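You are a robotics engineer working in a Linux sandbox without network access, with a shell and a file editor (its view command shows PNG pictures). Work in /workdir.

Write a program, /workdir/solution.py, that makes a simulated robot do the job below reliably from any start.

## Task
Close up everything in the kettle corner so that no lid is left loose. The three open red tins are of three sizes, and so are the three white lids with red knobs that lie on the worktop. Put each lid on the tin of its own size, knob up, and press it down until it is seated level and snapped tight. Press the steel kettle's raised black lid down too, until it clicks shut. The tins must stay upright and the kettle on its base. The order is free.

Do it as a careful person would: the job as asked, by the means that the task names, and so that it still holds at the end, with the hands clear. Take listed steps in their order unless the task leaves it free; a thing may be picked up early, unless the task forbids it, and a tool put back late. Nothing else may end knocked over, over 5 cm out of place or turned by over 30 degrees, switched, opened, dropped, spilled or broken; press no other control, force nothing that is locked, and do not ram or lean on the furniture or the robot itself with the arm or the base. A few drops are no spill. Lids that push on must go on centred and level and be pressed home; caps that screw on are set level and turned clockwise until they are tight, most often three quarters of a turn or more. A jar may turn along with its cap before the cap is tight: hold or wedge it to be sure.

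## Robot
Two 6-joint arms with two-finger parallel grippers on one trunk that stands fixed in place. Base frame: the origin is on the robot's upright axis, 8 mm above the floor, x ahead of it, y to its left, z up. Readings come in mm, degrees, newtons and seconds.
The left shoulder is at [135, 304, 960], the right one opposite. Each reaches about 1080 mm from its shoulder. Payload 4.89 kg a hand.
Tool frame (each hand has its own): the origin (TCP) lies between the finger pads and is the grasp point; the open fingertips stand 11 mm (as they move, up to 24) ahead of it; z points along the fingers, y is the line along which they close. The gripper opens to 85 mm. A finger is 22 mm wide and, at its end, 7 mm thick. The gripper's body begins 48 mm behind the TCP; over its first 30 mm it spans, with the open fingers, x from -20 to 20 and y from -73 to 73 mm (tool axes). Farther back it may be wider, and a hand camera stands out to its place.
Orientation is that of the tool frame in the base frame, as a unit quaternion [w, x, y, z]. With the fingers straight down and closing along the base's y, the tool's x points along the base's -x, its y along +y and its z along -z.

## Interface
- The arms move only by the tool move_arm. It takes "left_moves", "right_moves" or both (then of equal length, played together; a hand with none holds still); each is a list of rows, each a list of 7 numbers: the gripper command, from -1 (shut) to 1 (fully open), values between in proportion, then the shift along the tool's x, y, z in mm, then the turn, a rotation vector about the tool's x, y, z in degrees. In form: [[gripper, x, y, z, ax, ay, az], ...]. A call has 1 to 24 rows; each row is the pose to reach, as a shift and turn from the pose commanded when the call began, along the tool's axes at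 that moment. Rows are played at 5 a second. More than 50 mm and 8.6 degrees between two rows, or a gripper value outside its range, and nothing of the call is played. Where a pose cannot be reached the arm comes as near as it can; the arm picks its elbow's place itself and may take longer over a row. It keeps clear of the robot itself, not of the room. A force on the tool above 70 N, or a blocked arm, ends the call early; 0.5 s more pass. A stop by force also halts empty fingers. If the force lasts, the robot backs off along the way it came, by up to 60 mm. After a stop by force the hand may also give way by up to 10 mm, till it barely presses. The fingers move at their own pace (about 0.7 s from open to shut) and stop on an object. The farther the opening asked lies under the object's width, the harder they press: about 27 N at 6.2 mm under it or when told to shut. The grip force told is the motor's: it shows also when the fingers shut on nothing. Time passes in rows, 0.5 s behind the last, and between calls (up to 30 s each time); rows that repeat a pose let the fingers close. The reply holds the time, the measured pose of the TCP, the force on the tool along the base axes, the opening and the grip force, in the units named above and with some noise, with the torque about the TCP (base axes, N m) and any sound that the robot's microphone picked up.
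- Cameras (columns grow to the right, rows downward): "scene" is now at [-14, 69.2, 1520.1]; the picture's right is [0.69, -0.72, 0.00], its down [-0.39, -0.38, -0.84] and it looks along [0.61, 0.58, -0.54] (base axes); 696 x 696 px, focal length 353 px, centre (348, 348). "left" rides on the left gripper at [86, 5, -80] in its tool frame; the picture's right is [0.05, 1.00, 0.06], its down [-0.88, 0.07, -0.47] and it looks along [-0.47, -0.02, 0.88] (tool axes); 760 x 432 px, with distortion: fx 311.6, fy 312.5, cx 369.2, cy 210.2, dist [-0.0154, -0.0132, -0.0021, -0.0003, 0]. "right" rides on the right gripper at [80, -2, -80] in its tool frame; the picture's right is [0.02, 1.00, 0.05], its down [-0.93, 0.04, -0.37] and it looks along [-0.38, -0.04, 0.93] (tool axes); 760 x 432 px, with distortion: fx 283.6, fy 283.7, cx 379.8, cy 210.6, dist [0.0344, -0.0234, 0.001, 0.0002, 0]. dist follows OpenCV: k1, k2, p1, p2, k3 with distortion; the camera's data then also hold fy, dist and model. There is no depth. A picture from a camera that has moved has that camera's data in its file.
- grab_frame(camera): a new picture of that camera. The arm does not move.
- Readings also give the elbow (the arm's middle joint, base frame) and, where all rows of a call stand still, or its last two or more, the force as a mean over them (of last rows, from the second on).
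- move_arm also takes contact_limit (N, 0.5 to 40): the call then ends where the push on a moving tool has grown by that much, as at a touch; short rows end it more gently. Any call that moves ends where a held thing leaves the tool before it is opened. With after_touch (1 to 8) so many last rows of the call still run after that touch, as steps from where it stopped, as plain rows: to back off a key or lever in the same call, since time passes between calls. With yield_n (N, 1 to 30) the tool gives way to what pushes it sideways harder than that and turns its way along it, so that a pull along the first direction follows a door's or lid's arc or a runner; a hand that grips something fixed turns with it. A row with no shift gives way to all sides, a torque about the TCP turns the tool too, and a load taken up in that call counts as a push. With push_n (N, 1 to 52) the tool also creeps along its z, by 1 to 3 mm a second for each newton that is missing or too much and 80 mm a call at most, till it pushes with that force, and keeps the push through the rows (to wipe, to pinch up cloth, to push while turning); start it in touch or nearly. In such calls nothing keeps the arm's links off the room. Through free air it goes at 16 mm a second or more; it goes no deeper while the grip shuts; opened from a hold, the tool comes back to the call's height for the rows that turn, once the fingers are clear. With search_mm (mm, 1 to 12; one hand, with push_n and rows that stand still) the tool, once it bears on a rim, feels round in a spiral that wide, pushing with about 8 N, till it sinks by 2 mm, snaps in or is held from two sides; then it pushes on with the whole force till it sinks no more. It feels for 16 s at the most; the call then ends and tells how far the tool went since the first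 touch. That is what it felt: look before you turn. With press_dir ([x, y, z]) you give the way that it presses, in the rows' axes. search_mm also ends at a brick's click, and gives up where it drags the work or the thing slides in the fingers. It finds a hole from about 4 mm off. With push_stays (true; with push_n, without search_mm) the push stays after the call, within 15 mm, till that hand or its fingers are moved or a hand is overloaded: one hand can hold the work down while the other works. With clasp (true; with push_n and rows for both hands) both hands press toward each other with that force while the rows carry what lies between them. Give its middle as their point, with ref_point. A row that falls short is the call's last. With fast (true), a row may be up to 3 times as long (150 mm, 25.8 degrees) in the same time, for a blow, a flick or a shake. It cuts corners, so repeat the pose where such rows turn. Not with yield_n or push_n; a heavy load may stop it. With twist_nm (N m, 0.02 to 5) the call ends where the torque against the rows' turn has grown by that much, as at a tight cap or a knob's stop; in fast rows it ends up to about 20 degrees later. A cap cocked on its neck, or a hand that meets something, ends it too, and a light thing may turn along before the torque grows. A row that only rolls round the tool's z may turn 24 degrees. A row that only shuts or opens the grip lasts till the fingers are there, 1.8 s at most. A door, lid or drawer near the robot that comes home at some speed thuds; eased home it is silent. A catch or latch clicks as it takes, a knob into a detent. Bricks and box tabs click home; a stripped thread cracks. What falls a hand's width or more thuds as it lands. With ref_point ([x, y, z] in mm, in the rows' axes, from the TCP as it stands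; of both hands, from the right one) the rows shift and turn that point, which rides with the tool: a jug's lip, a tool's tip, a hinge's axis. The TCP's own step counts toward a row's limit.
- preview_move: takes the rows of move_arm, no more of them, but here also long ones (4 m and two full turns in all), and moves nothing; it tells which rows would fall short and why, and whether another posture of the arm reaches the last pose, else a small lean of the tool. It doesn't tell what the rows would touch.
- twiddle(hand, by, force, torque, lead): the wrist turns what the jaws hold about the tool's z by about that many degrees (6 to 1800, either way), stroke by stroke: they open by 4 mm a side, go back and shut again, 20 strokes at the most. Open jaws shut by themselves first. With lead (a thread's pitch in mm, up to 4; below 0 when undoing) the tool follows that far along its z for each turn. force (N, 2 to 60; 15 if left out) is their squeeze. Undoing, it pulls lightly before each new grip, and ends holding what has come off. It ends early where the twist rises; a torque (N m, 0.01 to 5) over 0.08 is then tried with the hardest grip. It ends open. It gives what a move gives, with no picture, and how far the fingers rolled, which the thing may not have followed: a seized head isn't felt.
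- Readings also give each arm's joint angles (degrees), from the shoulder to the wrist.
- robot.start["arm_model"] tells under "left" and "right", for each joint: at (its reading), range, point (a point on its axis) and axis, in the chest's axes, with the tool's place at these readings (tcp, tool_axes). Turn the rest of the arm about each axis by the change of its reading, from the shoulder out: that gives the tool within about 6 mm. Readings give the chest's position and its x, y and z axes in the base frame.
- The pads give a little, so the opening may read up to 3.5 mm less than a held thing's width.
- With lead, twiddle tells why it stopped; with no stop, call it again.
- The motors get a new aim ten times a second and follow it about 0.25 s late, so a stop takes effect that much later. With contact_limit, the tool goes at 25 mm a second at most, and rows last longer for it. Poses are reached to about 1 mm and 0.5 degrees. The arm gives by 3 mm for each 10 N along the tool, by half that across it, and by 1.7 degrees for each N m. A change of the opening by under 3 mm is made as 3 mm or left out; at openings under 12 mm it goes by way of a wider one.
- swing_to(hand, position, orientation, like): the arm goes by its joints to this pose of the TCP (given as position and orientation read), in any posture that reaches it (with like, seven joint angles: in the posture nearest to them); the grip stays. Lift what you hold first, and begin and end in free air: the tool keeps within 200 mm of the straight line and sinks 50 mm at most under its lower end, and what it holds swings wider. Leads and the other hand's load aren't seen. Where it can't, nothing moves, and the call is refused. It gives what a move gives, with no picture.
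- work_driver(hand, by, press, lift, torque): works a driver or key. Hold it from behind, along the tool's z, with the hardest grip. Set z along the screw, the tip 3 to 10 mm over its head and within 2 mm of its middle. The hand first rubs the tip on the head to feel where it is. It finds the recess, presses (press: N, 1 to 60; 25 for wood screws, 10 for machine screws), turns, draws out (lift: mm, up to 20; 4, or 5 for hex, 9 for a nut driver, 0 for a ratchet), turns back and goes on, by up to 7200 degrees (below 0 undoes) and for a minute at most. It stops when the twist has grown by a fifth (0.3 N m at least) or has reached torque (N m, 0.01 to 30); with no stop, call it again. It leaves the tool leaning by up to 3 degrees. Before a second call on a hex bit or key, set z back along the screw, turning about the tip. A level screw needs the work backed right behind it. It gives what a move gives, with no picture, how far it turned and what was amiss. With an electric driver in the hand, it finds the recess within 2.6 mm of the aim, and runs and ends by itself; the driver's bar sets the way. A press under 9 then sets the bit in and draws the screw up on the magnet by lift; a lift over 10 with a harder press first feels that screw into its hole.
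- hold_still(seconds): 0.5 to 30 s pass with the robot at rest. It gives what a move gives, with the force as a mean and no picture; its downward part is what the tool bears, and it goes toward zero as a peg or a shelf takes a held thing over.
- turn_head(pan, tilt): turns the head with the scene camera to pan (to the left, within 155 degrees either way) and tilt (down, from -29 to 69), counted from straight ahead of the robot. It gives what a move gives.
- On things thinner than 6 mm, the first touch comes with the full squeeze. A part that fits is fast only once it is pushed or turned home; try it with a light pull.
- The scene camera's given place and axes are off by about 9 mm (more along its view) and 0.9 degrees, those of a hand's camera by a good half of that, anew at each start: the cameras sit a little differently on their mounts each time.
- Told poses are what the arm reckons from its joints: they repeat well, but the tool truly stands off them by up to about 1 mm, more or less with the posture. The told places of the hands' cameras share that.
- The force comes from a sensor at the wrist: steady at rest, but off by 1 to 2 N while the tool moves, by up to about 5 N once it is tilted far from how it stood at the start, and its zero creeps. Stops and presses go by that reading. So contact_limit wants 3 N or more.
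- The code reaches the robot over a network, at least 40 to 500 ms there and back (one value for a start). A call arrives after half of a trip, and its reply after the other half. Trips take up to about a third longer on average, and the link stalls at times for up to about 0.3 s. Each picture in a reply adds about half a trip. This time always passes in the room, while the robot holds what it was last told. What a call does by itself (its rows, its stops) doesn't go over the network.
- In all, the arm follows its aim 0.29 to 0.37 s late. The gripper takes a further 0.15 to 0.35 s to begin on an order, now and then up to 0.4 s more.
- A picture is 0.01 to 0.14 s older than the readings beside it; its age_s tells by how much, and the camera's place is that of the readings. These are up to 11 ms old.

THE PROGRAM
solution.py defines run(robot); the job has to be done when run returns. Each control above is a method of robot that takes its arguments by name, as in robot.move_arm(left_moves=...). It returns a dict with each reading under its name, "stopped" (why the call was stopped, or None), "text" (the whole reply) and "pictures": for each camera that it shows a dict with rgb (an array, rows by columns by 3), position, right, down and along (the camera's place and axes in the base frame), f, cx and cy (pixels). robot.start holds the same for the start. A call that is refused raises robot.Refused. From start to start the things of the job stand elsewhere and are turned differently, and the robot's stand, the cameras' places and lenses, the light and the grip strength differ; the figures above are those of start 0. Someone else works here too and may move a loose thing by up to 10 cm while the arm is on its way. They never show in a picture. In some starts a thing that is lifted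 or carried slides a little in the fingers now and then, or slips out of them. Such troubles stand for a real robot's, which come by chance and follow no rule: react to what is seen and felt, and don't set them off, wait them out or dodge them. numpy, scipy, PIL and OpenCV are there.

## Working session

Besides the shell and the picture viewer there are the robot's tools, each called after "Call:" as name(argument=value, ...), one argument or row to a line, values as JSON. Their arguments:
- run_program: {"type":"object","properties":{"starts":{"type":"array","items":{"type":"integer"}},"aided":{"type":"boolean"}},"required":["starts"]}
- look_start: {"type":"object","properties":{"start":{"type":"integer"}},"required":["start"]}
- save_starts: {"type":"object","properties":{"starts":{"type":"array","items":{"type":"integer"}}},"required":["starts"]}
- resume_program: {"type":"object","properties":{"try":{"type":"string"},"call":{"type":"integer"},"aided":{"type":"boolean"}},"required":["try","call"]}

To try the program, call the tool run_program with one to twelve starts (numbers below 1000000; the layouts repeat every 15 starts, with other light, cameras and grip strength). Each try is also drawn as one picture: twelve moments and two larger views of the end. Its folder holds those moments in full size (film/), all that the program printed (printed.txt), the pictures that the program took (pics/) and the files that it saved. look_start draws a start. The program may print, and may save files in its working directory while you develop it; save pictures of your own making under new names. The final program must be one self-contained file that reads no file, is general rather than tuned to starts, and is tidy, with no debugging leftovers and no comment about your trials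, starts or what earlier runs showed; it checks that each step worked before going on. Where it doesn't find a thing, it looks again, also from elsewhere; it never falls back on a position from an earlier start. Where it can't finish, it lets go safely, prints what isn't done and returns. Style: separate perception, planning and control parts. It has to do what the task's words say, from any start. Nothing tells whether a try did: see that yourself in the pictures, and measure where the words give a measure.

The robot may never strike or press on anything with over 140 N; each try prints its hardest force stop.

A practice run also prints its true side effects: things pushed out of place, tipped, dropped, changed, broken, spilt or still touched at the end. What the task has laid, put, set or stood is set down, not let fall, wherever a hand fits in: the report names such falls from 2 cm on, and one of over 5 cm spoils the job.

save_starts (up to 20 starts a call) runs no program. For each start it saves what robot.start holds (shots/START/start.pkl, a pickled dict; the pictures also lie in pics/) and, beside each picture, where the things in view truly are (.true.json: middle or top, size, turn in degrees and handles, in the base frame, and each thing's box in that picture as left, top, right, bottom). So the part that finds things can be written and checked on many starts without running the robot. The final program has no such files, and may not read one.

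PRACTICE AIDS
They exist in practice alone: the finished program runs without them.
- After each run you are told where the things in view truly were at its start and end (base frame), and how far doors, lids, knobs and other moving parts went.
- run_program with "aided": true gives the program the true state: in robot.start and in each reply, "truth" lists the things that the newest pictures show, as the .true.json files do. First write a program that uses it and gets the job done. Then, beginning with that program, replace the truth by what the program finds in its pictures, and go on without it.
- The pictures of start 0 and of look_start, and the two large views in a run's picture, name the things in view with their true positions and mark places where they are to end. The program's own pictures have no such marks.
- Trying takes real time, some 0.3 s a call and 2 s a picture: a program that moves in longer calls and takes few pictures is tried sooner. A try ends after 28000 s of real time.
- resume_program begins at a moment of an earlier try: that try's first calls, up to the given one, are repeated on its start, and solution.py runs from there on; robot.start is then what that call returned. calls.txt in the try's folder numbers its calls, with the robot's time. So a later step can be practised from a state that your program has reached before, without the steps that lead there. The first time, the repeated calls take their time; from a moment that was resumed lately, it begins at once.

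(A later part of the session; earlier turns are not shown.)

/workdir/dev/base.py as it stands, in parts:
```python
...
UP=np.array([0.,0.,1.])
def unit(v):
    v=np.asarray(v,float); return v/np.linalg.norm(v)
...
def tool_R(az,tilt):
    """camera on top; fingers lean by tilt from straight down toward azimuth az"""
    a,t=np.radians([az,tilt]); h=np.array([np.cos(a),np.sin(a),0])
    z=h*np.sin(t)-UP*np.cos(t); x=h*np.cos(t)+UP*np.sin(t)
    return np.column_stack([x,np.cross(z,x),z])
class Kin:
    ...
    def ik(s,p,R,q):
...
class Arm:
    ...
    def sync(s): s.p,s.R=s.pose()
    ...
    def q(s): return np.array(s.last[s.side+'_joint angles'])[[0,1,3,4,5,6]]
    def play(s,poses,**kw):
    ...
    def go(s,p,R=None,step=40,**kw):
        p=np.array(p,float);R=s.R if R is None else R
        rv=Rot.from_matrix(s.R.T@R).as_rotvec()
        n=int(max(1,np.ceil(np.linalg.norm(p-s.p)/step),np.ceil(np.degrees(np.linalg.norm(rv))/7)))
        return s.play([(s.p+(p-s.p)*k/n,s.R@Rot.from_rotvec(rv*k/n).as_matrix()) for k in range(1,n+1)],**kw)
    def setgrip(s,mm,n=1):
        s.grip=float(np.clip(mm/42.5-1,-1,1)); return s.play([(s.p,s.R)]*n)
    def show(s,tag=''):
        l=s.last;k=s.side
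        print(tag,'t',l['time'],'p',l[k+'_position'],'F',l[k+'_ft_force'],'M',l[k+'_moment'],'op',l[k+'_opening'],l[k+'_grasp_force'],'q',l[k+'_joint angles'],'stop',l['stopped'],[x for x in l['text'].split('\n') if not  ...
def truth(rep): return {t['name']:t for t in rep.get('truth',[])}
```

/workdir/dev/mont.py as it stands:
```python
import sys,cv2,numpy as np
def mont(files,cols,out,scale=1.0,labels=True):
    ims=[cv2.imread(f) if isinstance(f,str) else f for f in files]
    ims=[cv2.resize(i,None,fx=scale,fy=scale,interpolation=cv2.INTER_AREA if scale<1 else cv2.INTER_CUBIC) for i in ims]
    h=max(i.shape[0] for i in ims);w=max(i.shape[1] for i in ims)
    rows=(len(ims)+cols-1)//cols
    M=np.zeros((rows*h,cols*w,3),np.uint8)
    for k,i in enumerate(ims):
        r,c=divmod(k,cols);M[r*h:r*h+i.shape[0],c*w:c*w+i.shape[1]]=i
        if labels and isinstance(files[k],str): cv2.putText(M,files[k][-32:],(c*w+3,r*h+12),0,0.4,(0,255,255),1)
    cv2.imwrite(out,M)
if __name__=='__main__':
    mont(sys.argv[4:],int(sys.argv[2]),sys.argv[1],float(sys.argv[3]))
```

Call:
run_program(
  starts=[1],
  aided=true,
)

```text
start 1: the program ran to its end; ended at 71 s after 48 calls; force stops 0; side effects: none; picture: runs/003_start1/film.png
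truly, at the start (base frame, mm): tea tin middle [803.0, -118.0, 969.0], turned 173.0 degrees; salt tin middle [742.0, 126.0, 961.0], turned 86.0 degrees; sugar tin middle [707.0, -405.0, 976.0], turned -137.0 degrees; kettle lid middle [971.0, -167.0, 1197.0], turned to 82.0 degrees (shut 0.0, open 82.0)
truly, at the end (base frame, mm): tea tin middle [803.0, -118.0, 969.0], turned 173.0 degrees; salt tin middle [742.0, 126.0, 961.0], turned 86.0 degrees; sugar tin middle [707.0, -405.0, 976.0], turned -137.0 degrees; kettle lid middle [971.0, -167.0, 1197.0], turned to 82.0 degrees (shut 0.0, open 82.0); tea tin lid middle [803.0, -118.0, 1036.0], turned 158.0 degrees; sugar tin lid middle [666.0, -195.0, 930.0], turned 176.0 degrees; steel kettle middle [982.0, -186.0, 1038.0], turned 121.0 degrees; kettle base middle [998.0, -212.0, 928.0], turned 121.0 degrees; top cutlery unit drawer middle [817.0, -139.0, 785.0], slid to 0.0 (shut 0.0, open 475.0); salt tin lid middle [998.0, 36.0, 930.0], turned 145.0 degrees; kettle switch middle [1053.0, -303.0, 954.0], turned to 0.0 degrees (shut 0.0, open 14.0); coffee jug middle [882.0, -528.0, 1017.0], turned 123.0 degrees; second cutlery unit drawer middle [817.0, -139.0, 642.0], slid to 0.0 (shut 0.0, open 475.0); filter coffee maker middle [935.0, -577.0, 1064.0], turned -125.0 degrees; front right hob knob middle [752.0, 297.0, 933.0], turned to 0.0 degrees (shut 0.0, open 180.0); coffee maker lid middle [939.0, -580.0, 1218.0], turned to -0.0 degrees (shut 0.0, open 95.0)
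truly, parts that move: kettle lid turns from 0 (shut) to 82 (open) degrees: 82 at the start, 82 to 82 on the way, 82 at the end; front right hob knob turns from 0 (shut) to 180 (open) degrees: 0 at the start, 0 to 0 on the way, 0 at the end; back right hob knob turns from 0 (shut) to 180 (open) degrees: 0 at the start, 0 to 0 on the way, 0 at the end; coffee maker lid turns from 0 (shut) to 95 (open) degrees: -0 at the start, -0 to -0 on the way, -0 at the end; kettle switch turns from 0 (shut) to 14 (open) degrees: 0 at the start, 0 to 0 on the way, 0 at the end; top cutlery unit drawer slides from 0 (shut) to 475 (open) mm: 0 at the start, 0 to 0 on the way, 0 at the end; second cutlery unit drawer slides from 0 (shut) to 475 (open) mm: 0 at the start, 0 to 0 on the way, 0 at the end; oven temperature dial turns from 0 (shut) to 260 (open) degrees: 0 at the start, 0 to 0 on the way, 0 at the end
061.0]]}
touch t 56.5 p [798.0, -116.4, 1057.1] F [0.7, -0.2, 1.0] M [0.06, 0.06, -0.01] op 23.1 34.2 q [29.8, 50.4, 0.0, 38.8, 112.9, 98.4, -161.7] stop stopped in row 13 (left hand): the force on the tool changed by as much as was asked; the commanded pose now lies on the row's line, as far along as the tool got ["stopped in row 13 (left hand): the force on the tool changed by as much as was asked; the commanded pose now lies on the row's line, as far along as the tool got"]
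{'name': 'tea tin lid', 'centre': [803.0, -118.0, 1037.0], 'size': [94.0, 94.0, 28.0], 'yaw': 158.0, 'tilt': 0, 'foot_top_z': [1023.0, 1051.0], 'handles': [[803.0, -118.0, 1044.0]]}
push10 t 59.4 p [797.5, -116.2, 1056.9] F [0.8, -0.5, 9.3] M [0.1, 0.03, 0.0] op 23.1 33.8 q [29.8, 50.1, 0.0, 39.5, 113.5, 98.5, -161.7] stop None []
{'name': 'tea tin lid', 'centre': [802.0, -118.0, 1037.0], 'size': [94.0, 94.0, 28.0], 'yaw': 158.0, 'tilt': 0, 'foot_top_z': [1023.0, 1051.0], 'handles': [[802.0, -118.0, 1043.0]]}
push20 t 61.8 p [797.4, -116.4, 1055.5] F [3.1, -0.8, 20.7] M [0.05, -0.04, 0.0] op 23.1 33.4 q [29.8, 49.8, 0.0, 40.7, 115.1, 98.6, -161.7] stop None ['heard: snap']
{'name': 'tea tin lid', 'centre': [803.0, -118.0, 1036.0], 'size': [94.0, 94.0, 28.0], 'yaw': 158.0, 'tilt': 0, 'foot_top_z': [1022.0, 1049.0], 'handles': [[803.0, -118.0, 1042.0]]}
push30 t 64.2 p [797.2, -116.3, 1054.3] F [2.7, -0.4, 29.3] M [0.06, -0.08, 0.04] op 23.1 33.6 q [29.9, 49.5, 0.0, 41.6, 116.1, 98.7, -161.6] stop None []
{'name': 'tea tin lid', 'centre': [803.0, -118.0, 1036.0], 'size': [94.0, 94.0, 28.0], 'yaw': 158.0, 'tilt': 0, 'foot_top_z': [1022.0, 1049.0], 'handles': [[803.0, -118.0, 1042.0]]}
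push45 t 66.6 p [797.0, -116.3, 1054.1] F [5.0, -1.3, 45.2] M [0.19, 0.0, 0.06] op 23.1 33.8 q [29.9, 49.3, 0.0, 42.3, 117.1, 98.9, -161.6] stop None []
{'name': 'tea tin lid', 'centre': [803.0, -118.0, 1036.0], 'size': [94.0, 94.0, 28.0], 'yaw': 158.0, 'tilt': 0, 'foot_top_z': [1022.0, 1049.0], 'handles': [[803.0, -118.0, 1042.0]]}
open t 69.6 p [797.2, -116.3, 1053.9] F [1.1, -0.2, 0.3] M [0.03, 0.15, -0.01] op 45.6 0.1 q [30.0, 49.2, 0.0, 42.5, 117.1, 99.0, -161.6] stop None []
up t 70.8 p [799.3, -116.7, 1084.1] F [1.1, -0.2, 0.0] M [0.03, 0.11, -0.04] op 45.6 0.1 q [29.7, 50.9, 0.0, 33.8, 108.4, 98.0, -162.0] stop None []
{'name': 'tea tin lid', 'centre': [803.0, -118.0, 1036.0], 'size': [94.0, 94.0, 28.0], 'yaw': 158.0, 'tilt': 0, 'foot_top_z': [1022.0, 1049.0], 'handles': [[803.0, -118.0, 1042.0]]}
```

```bash
cd /workdir; head -20 runs/003_start1/printed.txt | cut -c1-250; python3 dev/mont.py dev/a.png 2 1.1 $(ls runs/003_start1/pics/*right.png | tail -n +2 | head -8); python3 dev/mont.py dev/b.png 2 1.1 $(ls runs/003_start1/pics/*right.png | tail -n 4) $(ls runs/003_start1/pics/*left.png | sed -n '3p;6p;8p;9p')
```

```text
 t 15.5 p [698.9, -299.6, 1249.9] F [-1.6, -0.9, 0.1] M [-0.02, -0.12, 0.04] op 85.2 0.1 q [-14.6, 0.5, 0.0, 110.8, 176.0, 53.4, 164.1] stop None []
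 t 17.6 p [820.0, -269.7, 1269.9] F [-1.1, -1.1, 0.6] M [-0.02, -0.06, 0.06] op 85.2 0.0 q [-10.2, 16.7, 0.0, 81.2, 148.6, 52.1, 153.3] stop None []
 t 19.6 p [930.0, -230.0, 1300.0] F [-0.3, -1.0, 0.4] M [0.01, -0.03, 0.07] op 85.2 0.1 q [-4.0, 36.8, 0.0, 40.2, 119.8, 61.3, 152.6] stop None []
 t 32.2 p [559.5, -199.4, 1099.6] F [-0.1, -1.1, 0.5] M [0.03, 0.01, 0.1] op 85.2 0.1 q [-3.8, -10.2, 0.0, 125.4, 151.2, 60.6, -34.1] stop None []
 t 34.3 p [609.6, -129.3, 964.8] F [-0.8, -1.2, 0.2] M [0.04, -0.07, 0.07] op 85.2 0.0 q [2.3, 18.8, 0.0, 129.0, 194.2, 56.3, -27.8] stop None []
 t 37.1 p [708.2, -15.5, 1136.7] F [0.6, -0.3, -0.1] M [0.04, 0.06, -0.01] op 85.2 0.1 q [26.2, 27.1, 0.0, 66.3, 117.3, 96.9, -165.1] stop None []
 t 40.3 p [708.1, -15.5, 997.2] F [1.2, -0.4, 0.3] M [0.06, 0.15, -0.01] op 45.2 0.1 q [26.2, 31.3, 0.0, 80.7, 136.2, 96.9, -165.1] stop None []
down t 43.0 p [702.8, -14.5, 950.3] F [1.3, -0.7, 0.1] M [0.11, 0.16, 0.02] op 45.2 0.1 q [26.3, 33.4, 0.0, 84.8, 142.3, 97.0, -165.0] stop None []
grip t 45.5 p [702.8, -14.4, 950.4] F [1.4, -0.7, 0.3] M [0.12, 0.16, 0.0] op 23.1 34.2 q [26.3, 33.4, 0.0, 84.8, 142.3, 97.0, -165.0] stop None []
{'name': 'tea tin lid', 'centre': [708.0, -16.0, 930.0], 'size': [94.0, 94.0, 28.0], 'yaw': 158.0, 'tilt': 0, 'foot_top_z': [916.0, 944.0], 'handles': [[708.0, -16.0, 937.0]]}
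up t 47.4 p [702.9, -14.7, 1039.6] F [1.3, -0.2, -0.2] M [0.03, 0.15, -0.04] op 23.1 33.5 q [26.3, 28.8, 0.0, 78.1, 130.9, 97.0, -165.0] stop None []
{'name': 'tea tin lid', 'centre': [708.0, -16.0, 1019.0], 'size': [94.0, 94.0, 28.0], 'yaw': 158.0, 'tilt': 0, 'foot_top_z': [1006.0, 1033.0], 'handles': [[708.0, -16.0, 1026.0]]}
up t 48.9 p [702.8, -14.6, 1080.3] F [0.7, -0.8, -0.3] M [0.11, 0.07, 0.0] op 23.1 34.0 q [26.3, 27.4, 0.0, 74.1, 125.5, 96.9, -165.0] stop None []
 t 51.2 p [720.2, -229.9, 1049.8] F [-0.5, -1.0, 0.4] M [0.02, -0.02, 0.04] op 85.2 0.1 q [-9.4, 16.4, 0.0, 111.8, 168.0, 48.2, -38.7] stop None []
over t 52.9 p [797.8, -116.8, 1074.7] F [0.7, -0.2, -0.4] M [0.02, 0.07, -0.03] op 23.1 33.6 q [29.8, 50.6, 0.0, 35.8, 110.0, 98.4, -161.7] stop None []
{'name': 'tea tin lid', 'centre': [803.0, -118.0, 1055.0], 'size': [94.0, 94.0, 28.0], 'yaw': 158.0, 'tilt': 0, 'foot_top_z': [1041.0, 1069.0], 'handles': [[803.0, -118.0, 1061.0]]}
touch t 56.5 p [798.0, -116.4, 1057.1] F [0.7, -0.2, 1.0] M [0.06, 0.06, -0.01] op 23.1 34.2 q [29.8, 50.4, 0.0, 38.8, 112.9, 98.4, -161.7] stop stopped in row 13 (left hand): the force on the tool changed by as much as was asked; the commanded pose 
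{'name': 'tea tin lid', 'centre': [803.0, -118.0, 1037.0], 'size': [94.0, 94.0, 28.0], 'yaw': 158.0, 'tilt': 0, 'foot_top_z': [1023.0, 1051.0], 'handles': [[803.0, -118.0, 1044.0]]}
push10 t 59.4 p [797.5, -116.2, 1056.9] F [0.8, -0.5, 9.3] M [0.1, 0.03, 0.0] op 23.1 33.8 q [29.8, 50.1, 0.0, 39.5, 113.5, 98.5, -161.7] stop None []
{'name': 'tea tin lid', 'centre': [802.0, -118.0, 1037.0], 'size': [94.0, 94.0, 28.0], 'yaw': 158.0, 'tilt': 0, 'foot_top_z': [1023.0, 1051.0], 'handles': [[802.0, -118.0, 1043.0]]}
```

View /workdir/dev/a.png

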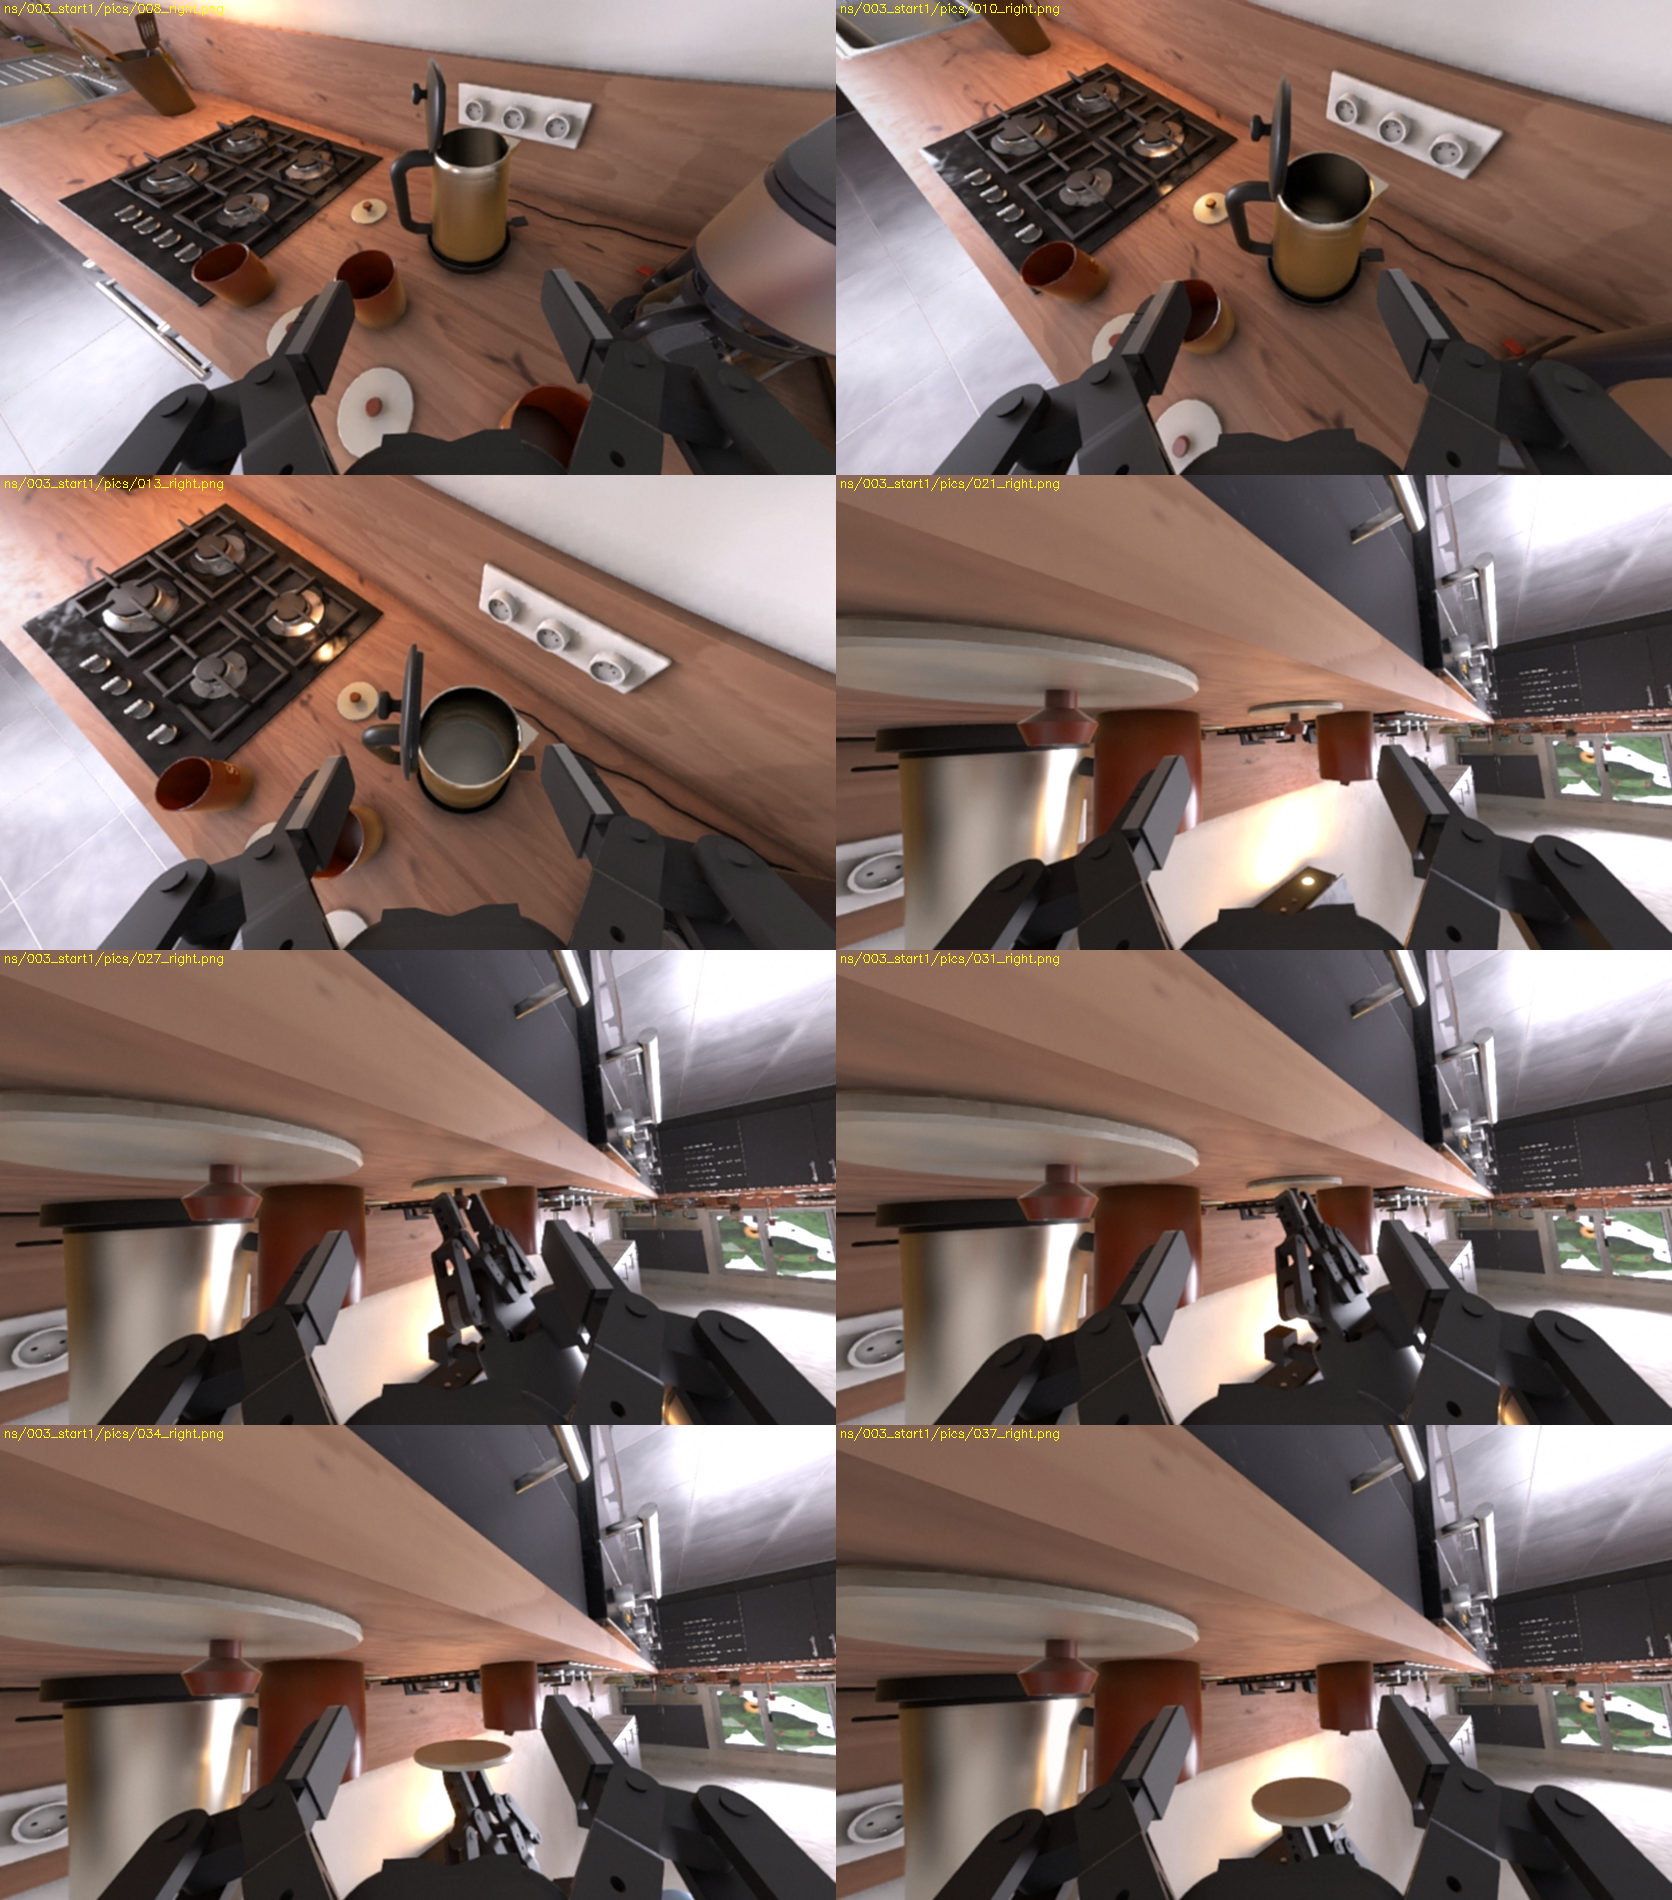

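View /workdir/dev/b.png

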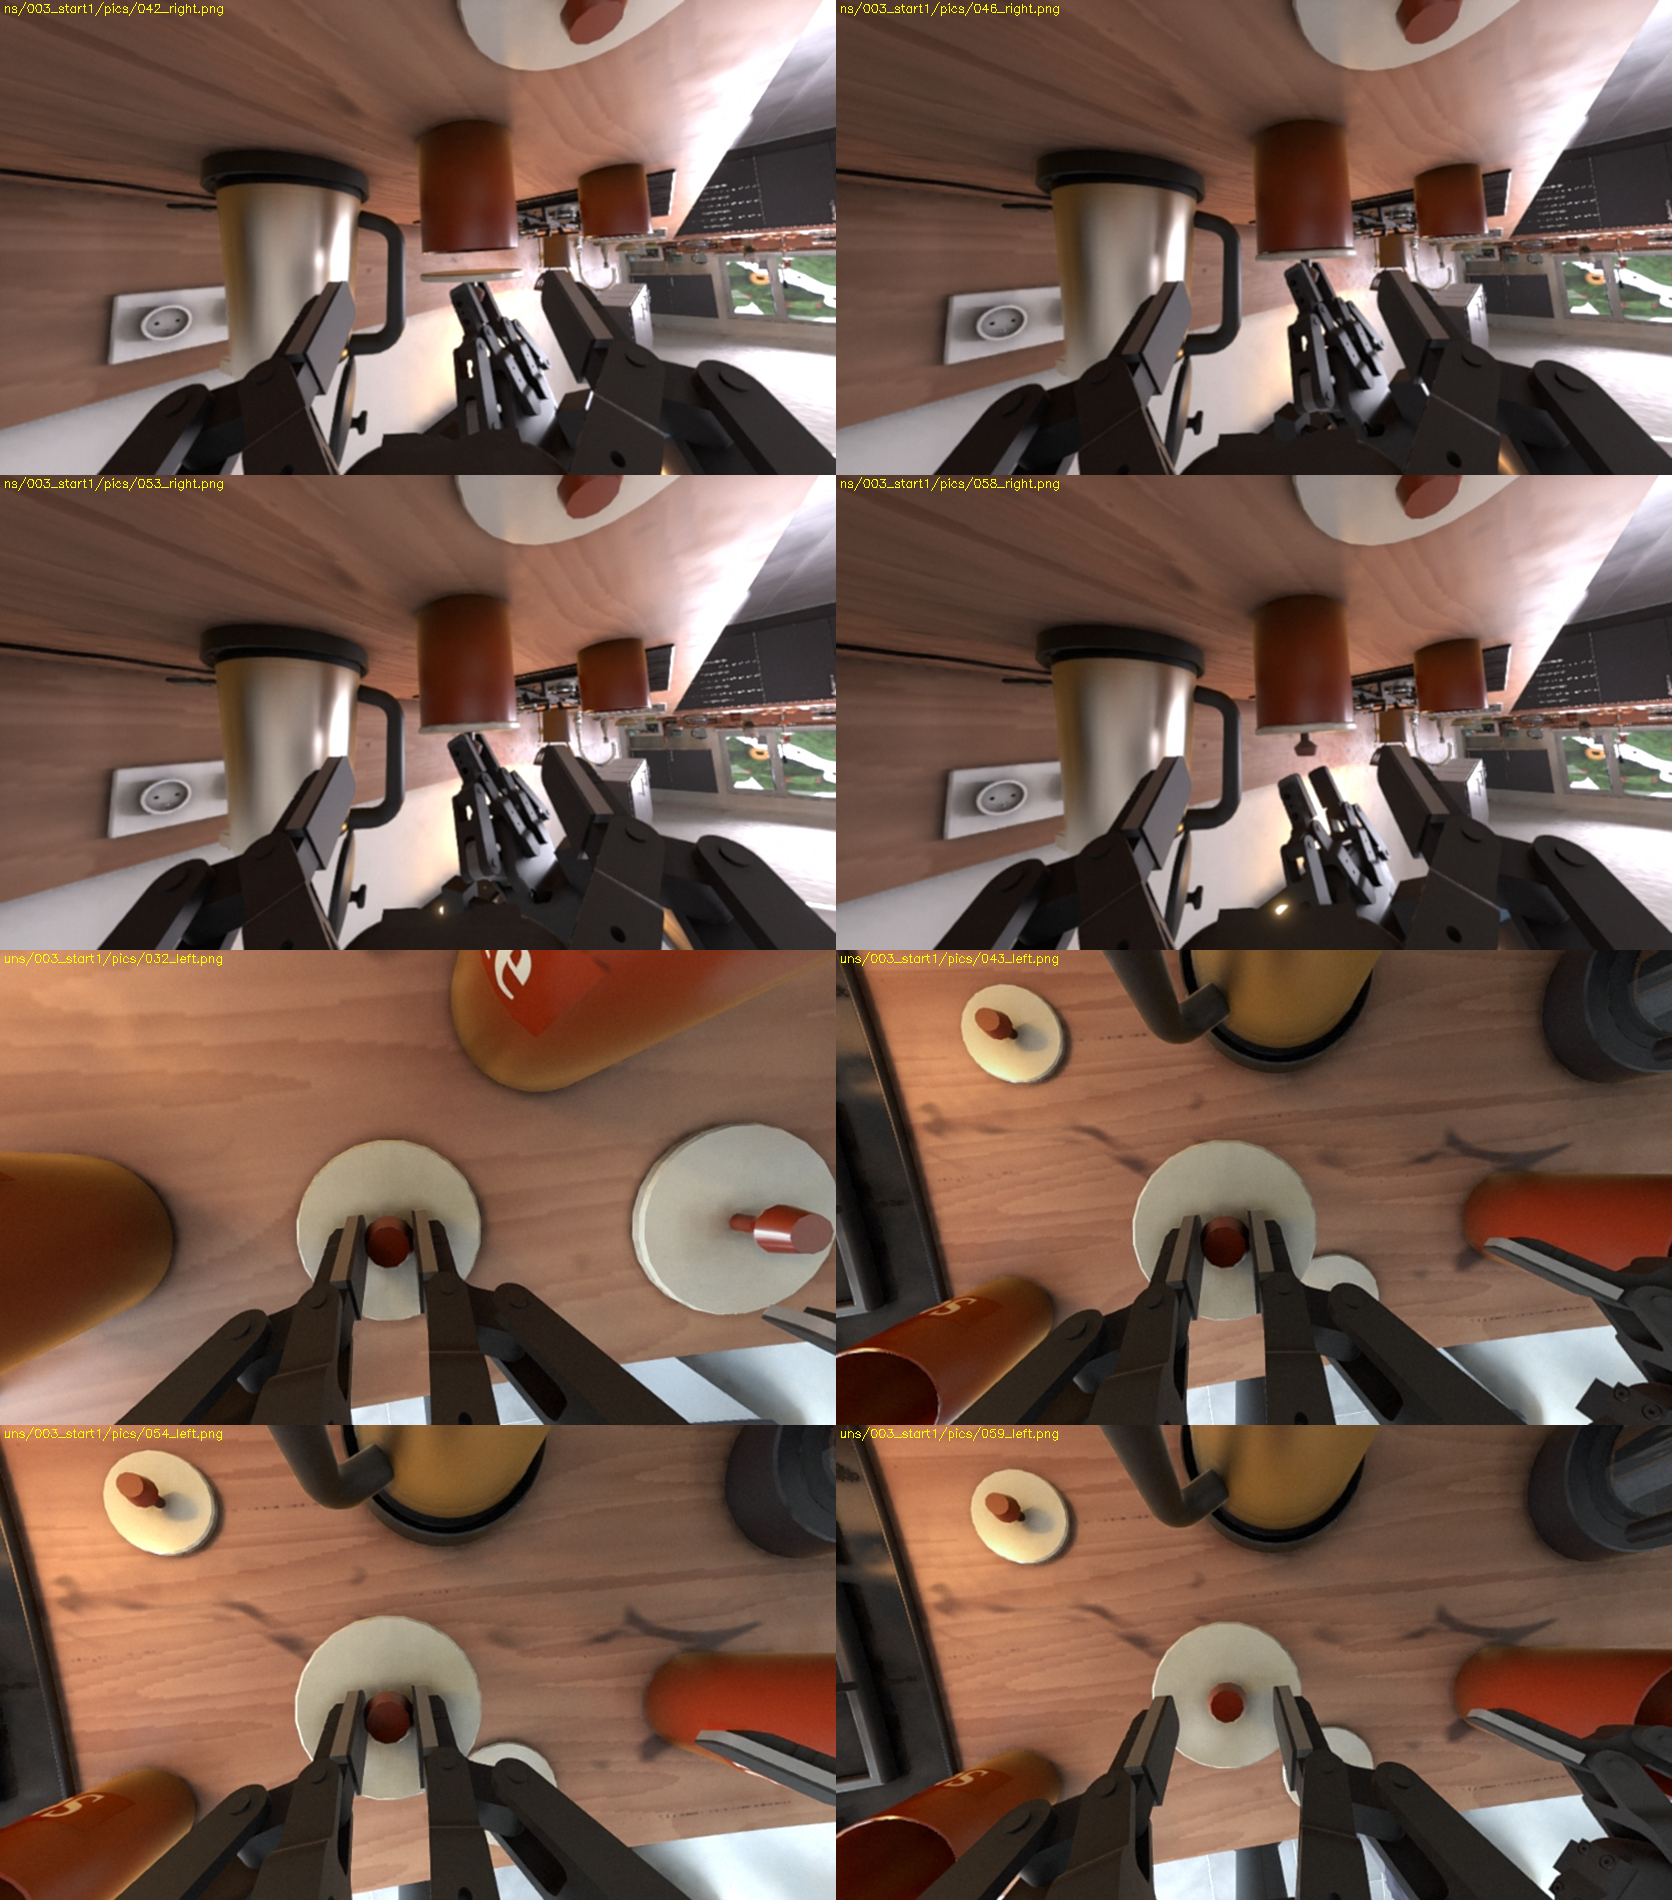

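```bash
cd /workdir; cat > dev/e3.py <<'E'
def tl(r,n):
    t=truth(r).get(n); 
    return t and (t['centre'],t.get('tilt'),t.get('now'))
def run(robot):
    a=Arm(robot,'left'); b=Arm(robot,'right')
    b.go([450,-380,1280],tool_R(90,0))
    a.go([480,280,1280],tool_R(90,0))
    a.go([550,200,1250],tool_R(10,10))
    c=np.array([708,-15,937.])
    a.go(c+[0,0,200],tool_R(-10,25)); a.show()
    for d in [100,120,140,160,180,200]:
        v=a.R.T@np.array([d,-d*.5,0])
        print(d,robot.preview_move(left_moves=[[1,*map(float,v),0,0,0]])['text'],Kin(robot.start,'left').ik(a.p+a.R@v,a.R,a.q()))
    a.go(a.p+[120,-60,0]); a.show(); print(a.last['text'][-300:])
    a.setgrip(45); a.show()
    a.go(c+[0,0,200]); a.show()
    a.go(c+[0,0,60]); a.show()
    a.go(c+[0,0,2]-a.R[:,2]*12,contact_limit=5); a.show('down')
    a.setgrip(0); a.show('grip')
    a.go(a.p+[0,0,130]); a.show('up')
    r=robot.grab_frame(camera='left');
    L=np.array(truth(r)['tea tin lid']['centre']); off=a.p-L
    t=np.array([803,-118,1021+14.])
    R=a.R
    for e in [10,8,6.5,5,4,3,2,1]:
        a.go(t+off+[0,e,12],R); a.show('over %g'%e);print(tl(a.last,'tea tin lid'))
        a.go(t+off+[0,e,-10],contact_limit=5,step=2)
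        r=a.play([(a.p,a.R)]*8,push_n=35,press_dir=list(map(float,a.R.T@-UP))); a.show('push'); print(tl(r,'tea tin lid'),tl(r,'tea tin'))
        if 'snap' in r['text']: break
        a.setgrip(0); a.sync()
    print({k:v for k,v in r.items() if k not in('truth','text') and not k.startswith(('left_','right_'))})
    a.setgrip(45); a.show('open')
    a.go(a.p+[0,0,60]); a.show('up')
    a.setgrip(45); a.show('wait'); a.sync()
    a.go([550,200,1250],tool_R(10,10))
    b.go([560,-380,1250],tool_R(20,20))
    b.setgrip(0)
    b.go([800,-250,1300],tool_R(20,60)); b.show()
    robot.grab_frame(camera='right')
    piv=np.array([967,-160,1141.]); d=unit([0.52,-0.86,0])
    def tip(ang,u,n):
        c,s=np.cos(np.radians(ang)),np.sin(np.radians(ang))
        return piv+u*(c*d+s*UP)+n*(-s*d+c*UP)-b.R[:,2]*18
    b.go(tip(82,72,65)+[-60,-30,40]); b.show()
    b.go(tip(82,72,65)); b.show()
    robot.grab_frame(camera='right');robot.grab_frame(camera='scene')
    for ang in [82,70,60,50,40]:
        b.go(tip(ang,72,38),step=8); b.show(ang); print(tl(b.last,'kettle lid'))
    robot.grab_frame(camera='right');robot.grab_frame(camera='scene')
    for ang in [55,55,40,30,20,10,25,10]:
        b.go(tip(ang,72,38),step=8); b.show(ang); print(tl(b.last,'kettle lid'))
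    b.go(b.p-UP*30,step=2,contact_limit=5); b.show('touch'); print(tl(b.last,'kettle lid'))
    for f in [10,20,30,45]:
        r=b.play([(b.p,b.R)]*8,push_n=f,press_dir=list(map(float,b.R.T@-UP))); b.show('push%d'%f); print(tl(r,'kettle lid'))
        if 'heard' in r['text']: break
    robot.grab_frame(camera='right');robot.grab_frame(camera='scene')
    b.go(b.p+[-30,0,80]); b.show(); print(tl(b.last,'kettle lid'))
    robot.grab_frame(camera='right');robot.grab_frame(camera='scene')
E
sed -i "s/'stop',l\['stopped'\],\[x for/'stop',bool(l['stopped']),[x[:90] for/" dev/base.py
cat dev/base.py dev/e3.py > solution.py
```

```text
(no output)
```

Call:
run_program(
  starts=[1],
  aided=true,
)

```text
start 1: the program ran to its end; ended at 111 s after 79 calls; force stops 0; side effects: none; picture: runs/004_start1/film.png
truly, at the start (base frame, mm): tea tin middle [803.0, -118.0, 969.0], turned 173.0 degrees; salt tin middle [742.0, 126.0, 961.0], turned 86.0 degrees; sugar tin middle [707.0, -405.0, 976.0], turned -137.0 degrees; kettle lid middle [971.0, -167.0, 1197.0], turned to 82.0 degrees (shut 0.0, open 82.0)
truly, at the end (base frame, mm): tea tin middle [803.0, -118.0, 969.0], turned 172.0 degrees; salt tin middle [742.0, 126.0, 961.0], turned 86.0 degrees; sugar tin middle [707.0, -405.0, 976.0], turned -137.0 degrees; kettle lid middle [996.0, -209.0, 1141.0], turned to -0.0 degrees (shut 0.0, open 82.0); steel kettle middle [982.0, -186.0, 1038.0], turned 121.0 degrees; tea tin lid middle [803.0, -118.0, 1036.0], turned 156.0 degrees; kettle switch middle [1053.0, -303.0, 954.0], turned to 0.0 degrees (shut 0.0, open 14.0); kettle base middle [998.0, -212.0, 928.0], turned 121.0 degrees; coffee maker lid middle [939.0, -580.0, 1218.0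], turned to -0.0 degrees (shut 0.0, open 95.0); front right hob knob middle [752.0, 297.0, 933.0], turned to 0.0 degrees (shut 0.0, open 180.0); coffee jug middle [882.0, -528.0, 1017.0], turned 123.0 degrees; back right hob knob middle [761.0, 376.0, 933.0], turned to 0.0 degrees (shut 0.0, open 180.0); salt tin lid middle [998.0, 36.0, 930.0], turned 145.0 degrees
truly, parts that move: kettle lid turns from 0 (shut) to 82 (open) degrees: 82 at the start, -0 to 82 on the way, -0 at the end; front right hob knob turns from 0 (shut) to 180 (open) degrees: 0 at the start, 0 to 0 on the way, 0 at the end; back right hob knob turns from 0 (shut) to 180 (open) degrees: 0 at the start, 0 to 0 on the way, 0 at the end; top cutlery unit drawer slides from 0 (shut) to 475 (open) mm: 0 at the start, 0 to 0 on the way, 0 at the end; kettle switch turns from 0 (shut) to 14 (open) degrees: 0 at the start, 0 to 0 on the way, 0 at the end; oven temperature dial turns from 0 (shut) to 260 (open) degrees: 0 at the start, 0 to 0 on the way, 0 at the end; second cutlery unit drawer slides from 0 (shut) to 475 (open) mm: 0 at the start, 0 to 0 on the way, 0 at the end; coffee maker lid turns from 0 (shut) to 95 (open) degrees: -0 at the start, -0 to -0 on the way, -0 at the end
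.6, 0.3] M [-0.03, -0.1, 0.04] op 0.0 27.5 q [2.9, 39.2, 0.0, 54.5, 152.6, 75.2, 171.1] stop False []
([996.0, -209.0, 1144.0], None, 2.9)
40 t 93.2 p [967.9, -190.4, 1224.5] F [-0.8, -0.5, 0.7] M [-0.03, -0.03, 0.03] op 0.0 27.3 q [1.9, 40.0, 0.0, 53.8, 152.5, 74.3, 170.5] stop False []
([996.0, -209.0, 1144.0], None, 2.9)
55 t 95.1 p [957.1, -172.9, 1229.5] F [-0.8, -0.7, 0.3] M [-0.01, -0.07, 0.07] op 0.0 27.0 q [3.4, 38.8, 0.0, 55.0, 152.8, 75.6, 171.4] stop False []
([996.0, -209.0, 1144.0], None, 2.9)
55 t 96.1 p [957.0, -172.9, 1229.6] F [-0.9, -0.7, 0.5] M [-0.03, -0.05, 0.06] op 0.0 27.7 q [3.3, 38.8, 0.0, 55.0, 152.8, 75.6, 171.3] stop False []
([996.0, -209.0, 1144.0], None, 2.9)
40 t 97.5 p [967.7, -190.6, 1224.5] F [-0.4, -0.4, 0.5] M [-0.05, -0.01, 0.06] op 0.0 27.2 q [1.9, 39.9, 0.0, 53.9, 152.5, 74.3, 170.5] stop False []
([996.0, -209.0, 1144.0], None, 2.9)
30 t 98.7 p [974.3, -201.6, 1218.5] F [-1.0, -0.2, 0.3] M [-0.05, -0.08, 0.01] op 0.0 27.0 q [1.0, 40.6, 0.0, 53.6, 152.8, 73.6, 170.1] stop False []
([996.0, -209.0, 1144.0], None, 2.9)
20 t 99.9 p [980.2, -210.8, 1209.5] F [-0.9, -0.9, 0.6] M [-0.02, -0.03, 0.09] op 0.0 27.4 q [0.3, 41.4, 0.0, 53.4, 153.3, 73.0, 169.7] stop False []
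([996.0, -209.0, 1144.0], None, 2.9)
10 t 101.2 p [985.0, -219.1, 1199.5] F [-0.9, -0.5, 0.2] M [-0.02, -0.08, 0.07] op 0.0 27.7 q [-0.4, 42.1, 0.0, 53.8, 154.3, 72.4, 169.3] stop False []
([996.0, -209.0, 1144.0], None, 2.9)
25 t 102.5 p [977.4, -206.5, 1213.8] F [-1.2, -0.5, -0.1] M [0.0, -0.16, 0.02] op 0.0 27.5 q [0.6, 41.0, 0.0, 53.6, 153.0, 73.3, 169.9] stop False []
([996.0, -209.0, 1144.0], None, 2.9)
10 t 104.0 p [985.0, -219.9, 1199.1] F [-1.4, -1.2, 0.4] M [0.04, -0.09, 0.1] op 0.0 27.2 q [-0.4, 42.0, 0.0, 53.9, 154.3, 72.4, 169.3] stop False []
([996.0, -209.0, 1144.0], None, 2.9)
touch t 105.9 p [984.9, -219.8, 1192.9] F [-0.5, -0.1, 2.3] M [-0.01, -0.09, 0.06] op 0.0 27.6 q [-0.4, 42.1, 0.0, 54.7, 155.3, 72.3, 169.3] stop True ['stopped in row 7 (right hand): the force on the tool changed by as much as was asked; the ']
([996.0, -209.0, 1144.0], None, 2.6)
push10 t 108.3 p [985.0, -220.6, 1190.5] F [1.0, -2.3, 8.2] M [-0.03, -0.26, 0.01] op 0.0 24.2 q [-0.4, 42.2, 0.0, 55.3, 156.4, 72.5, 169.3] stop False ['heard: click']
([996.0, -209.0, 1142.0], None, 0.5)
 t 110.2 p [955.9, -219.5, 1265.8] F [-0.7, -1.0, 0.4] M [0.02, -0.05, 0.11] op 0.0 27.6 q [-0.4, 36.6, 0.0, 53.3, 148.2, 72.4, 169.3] stop False []
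([996.0, -209.0, 1141.0], None, -0.0)
```

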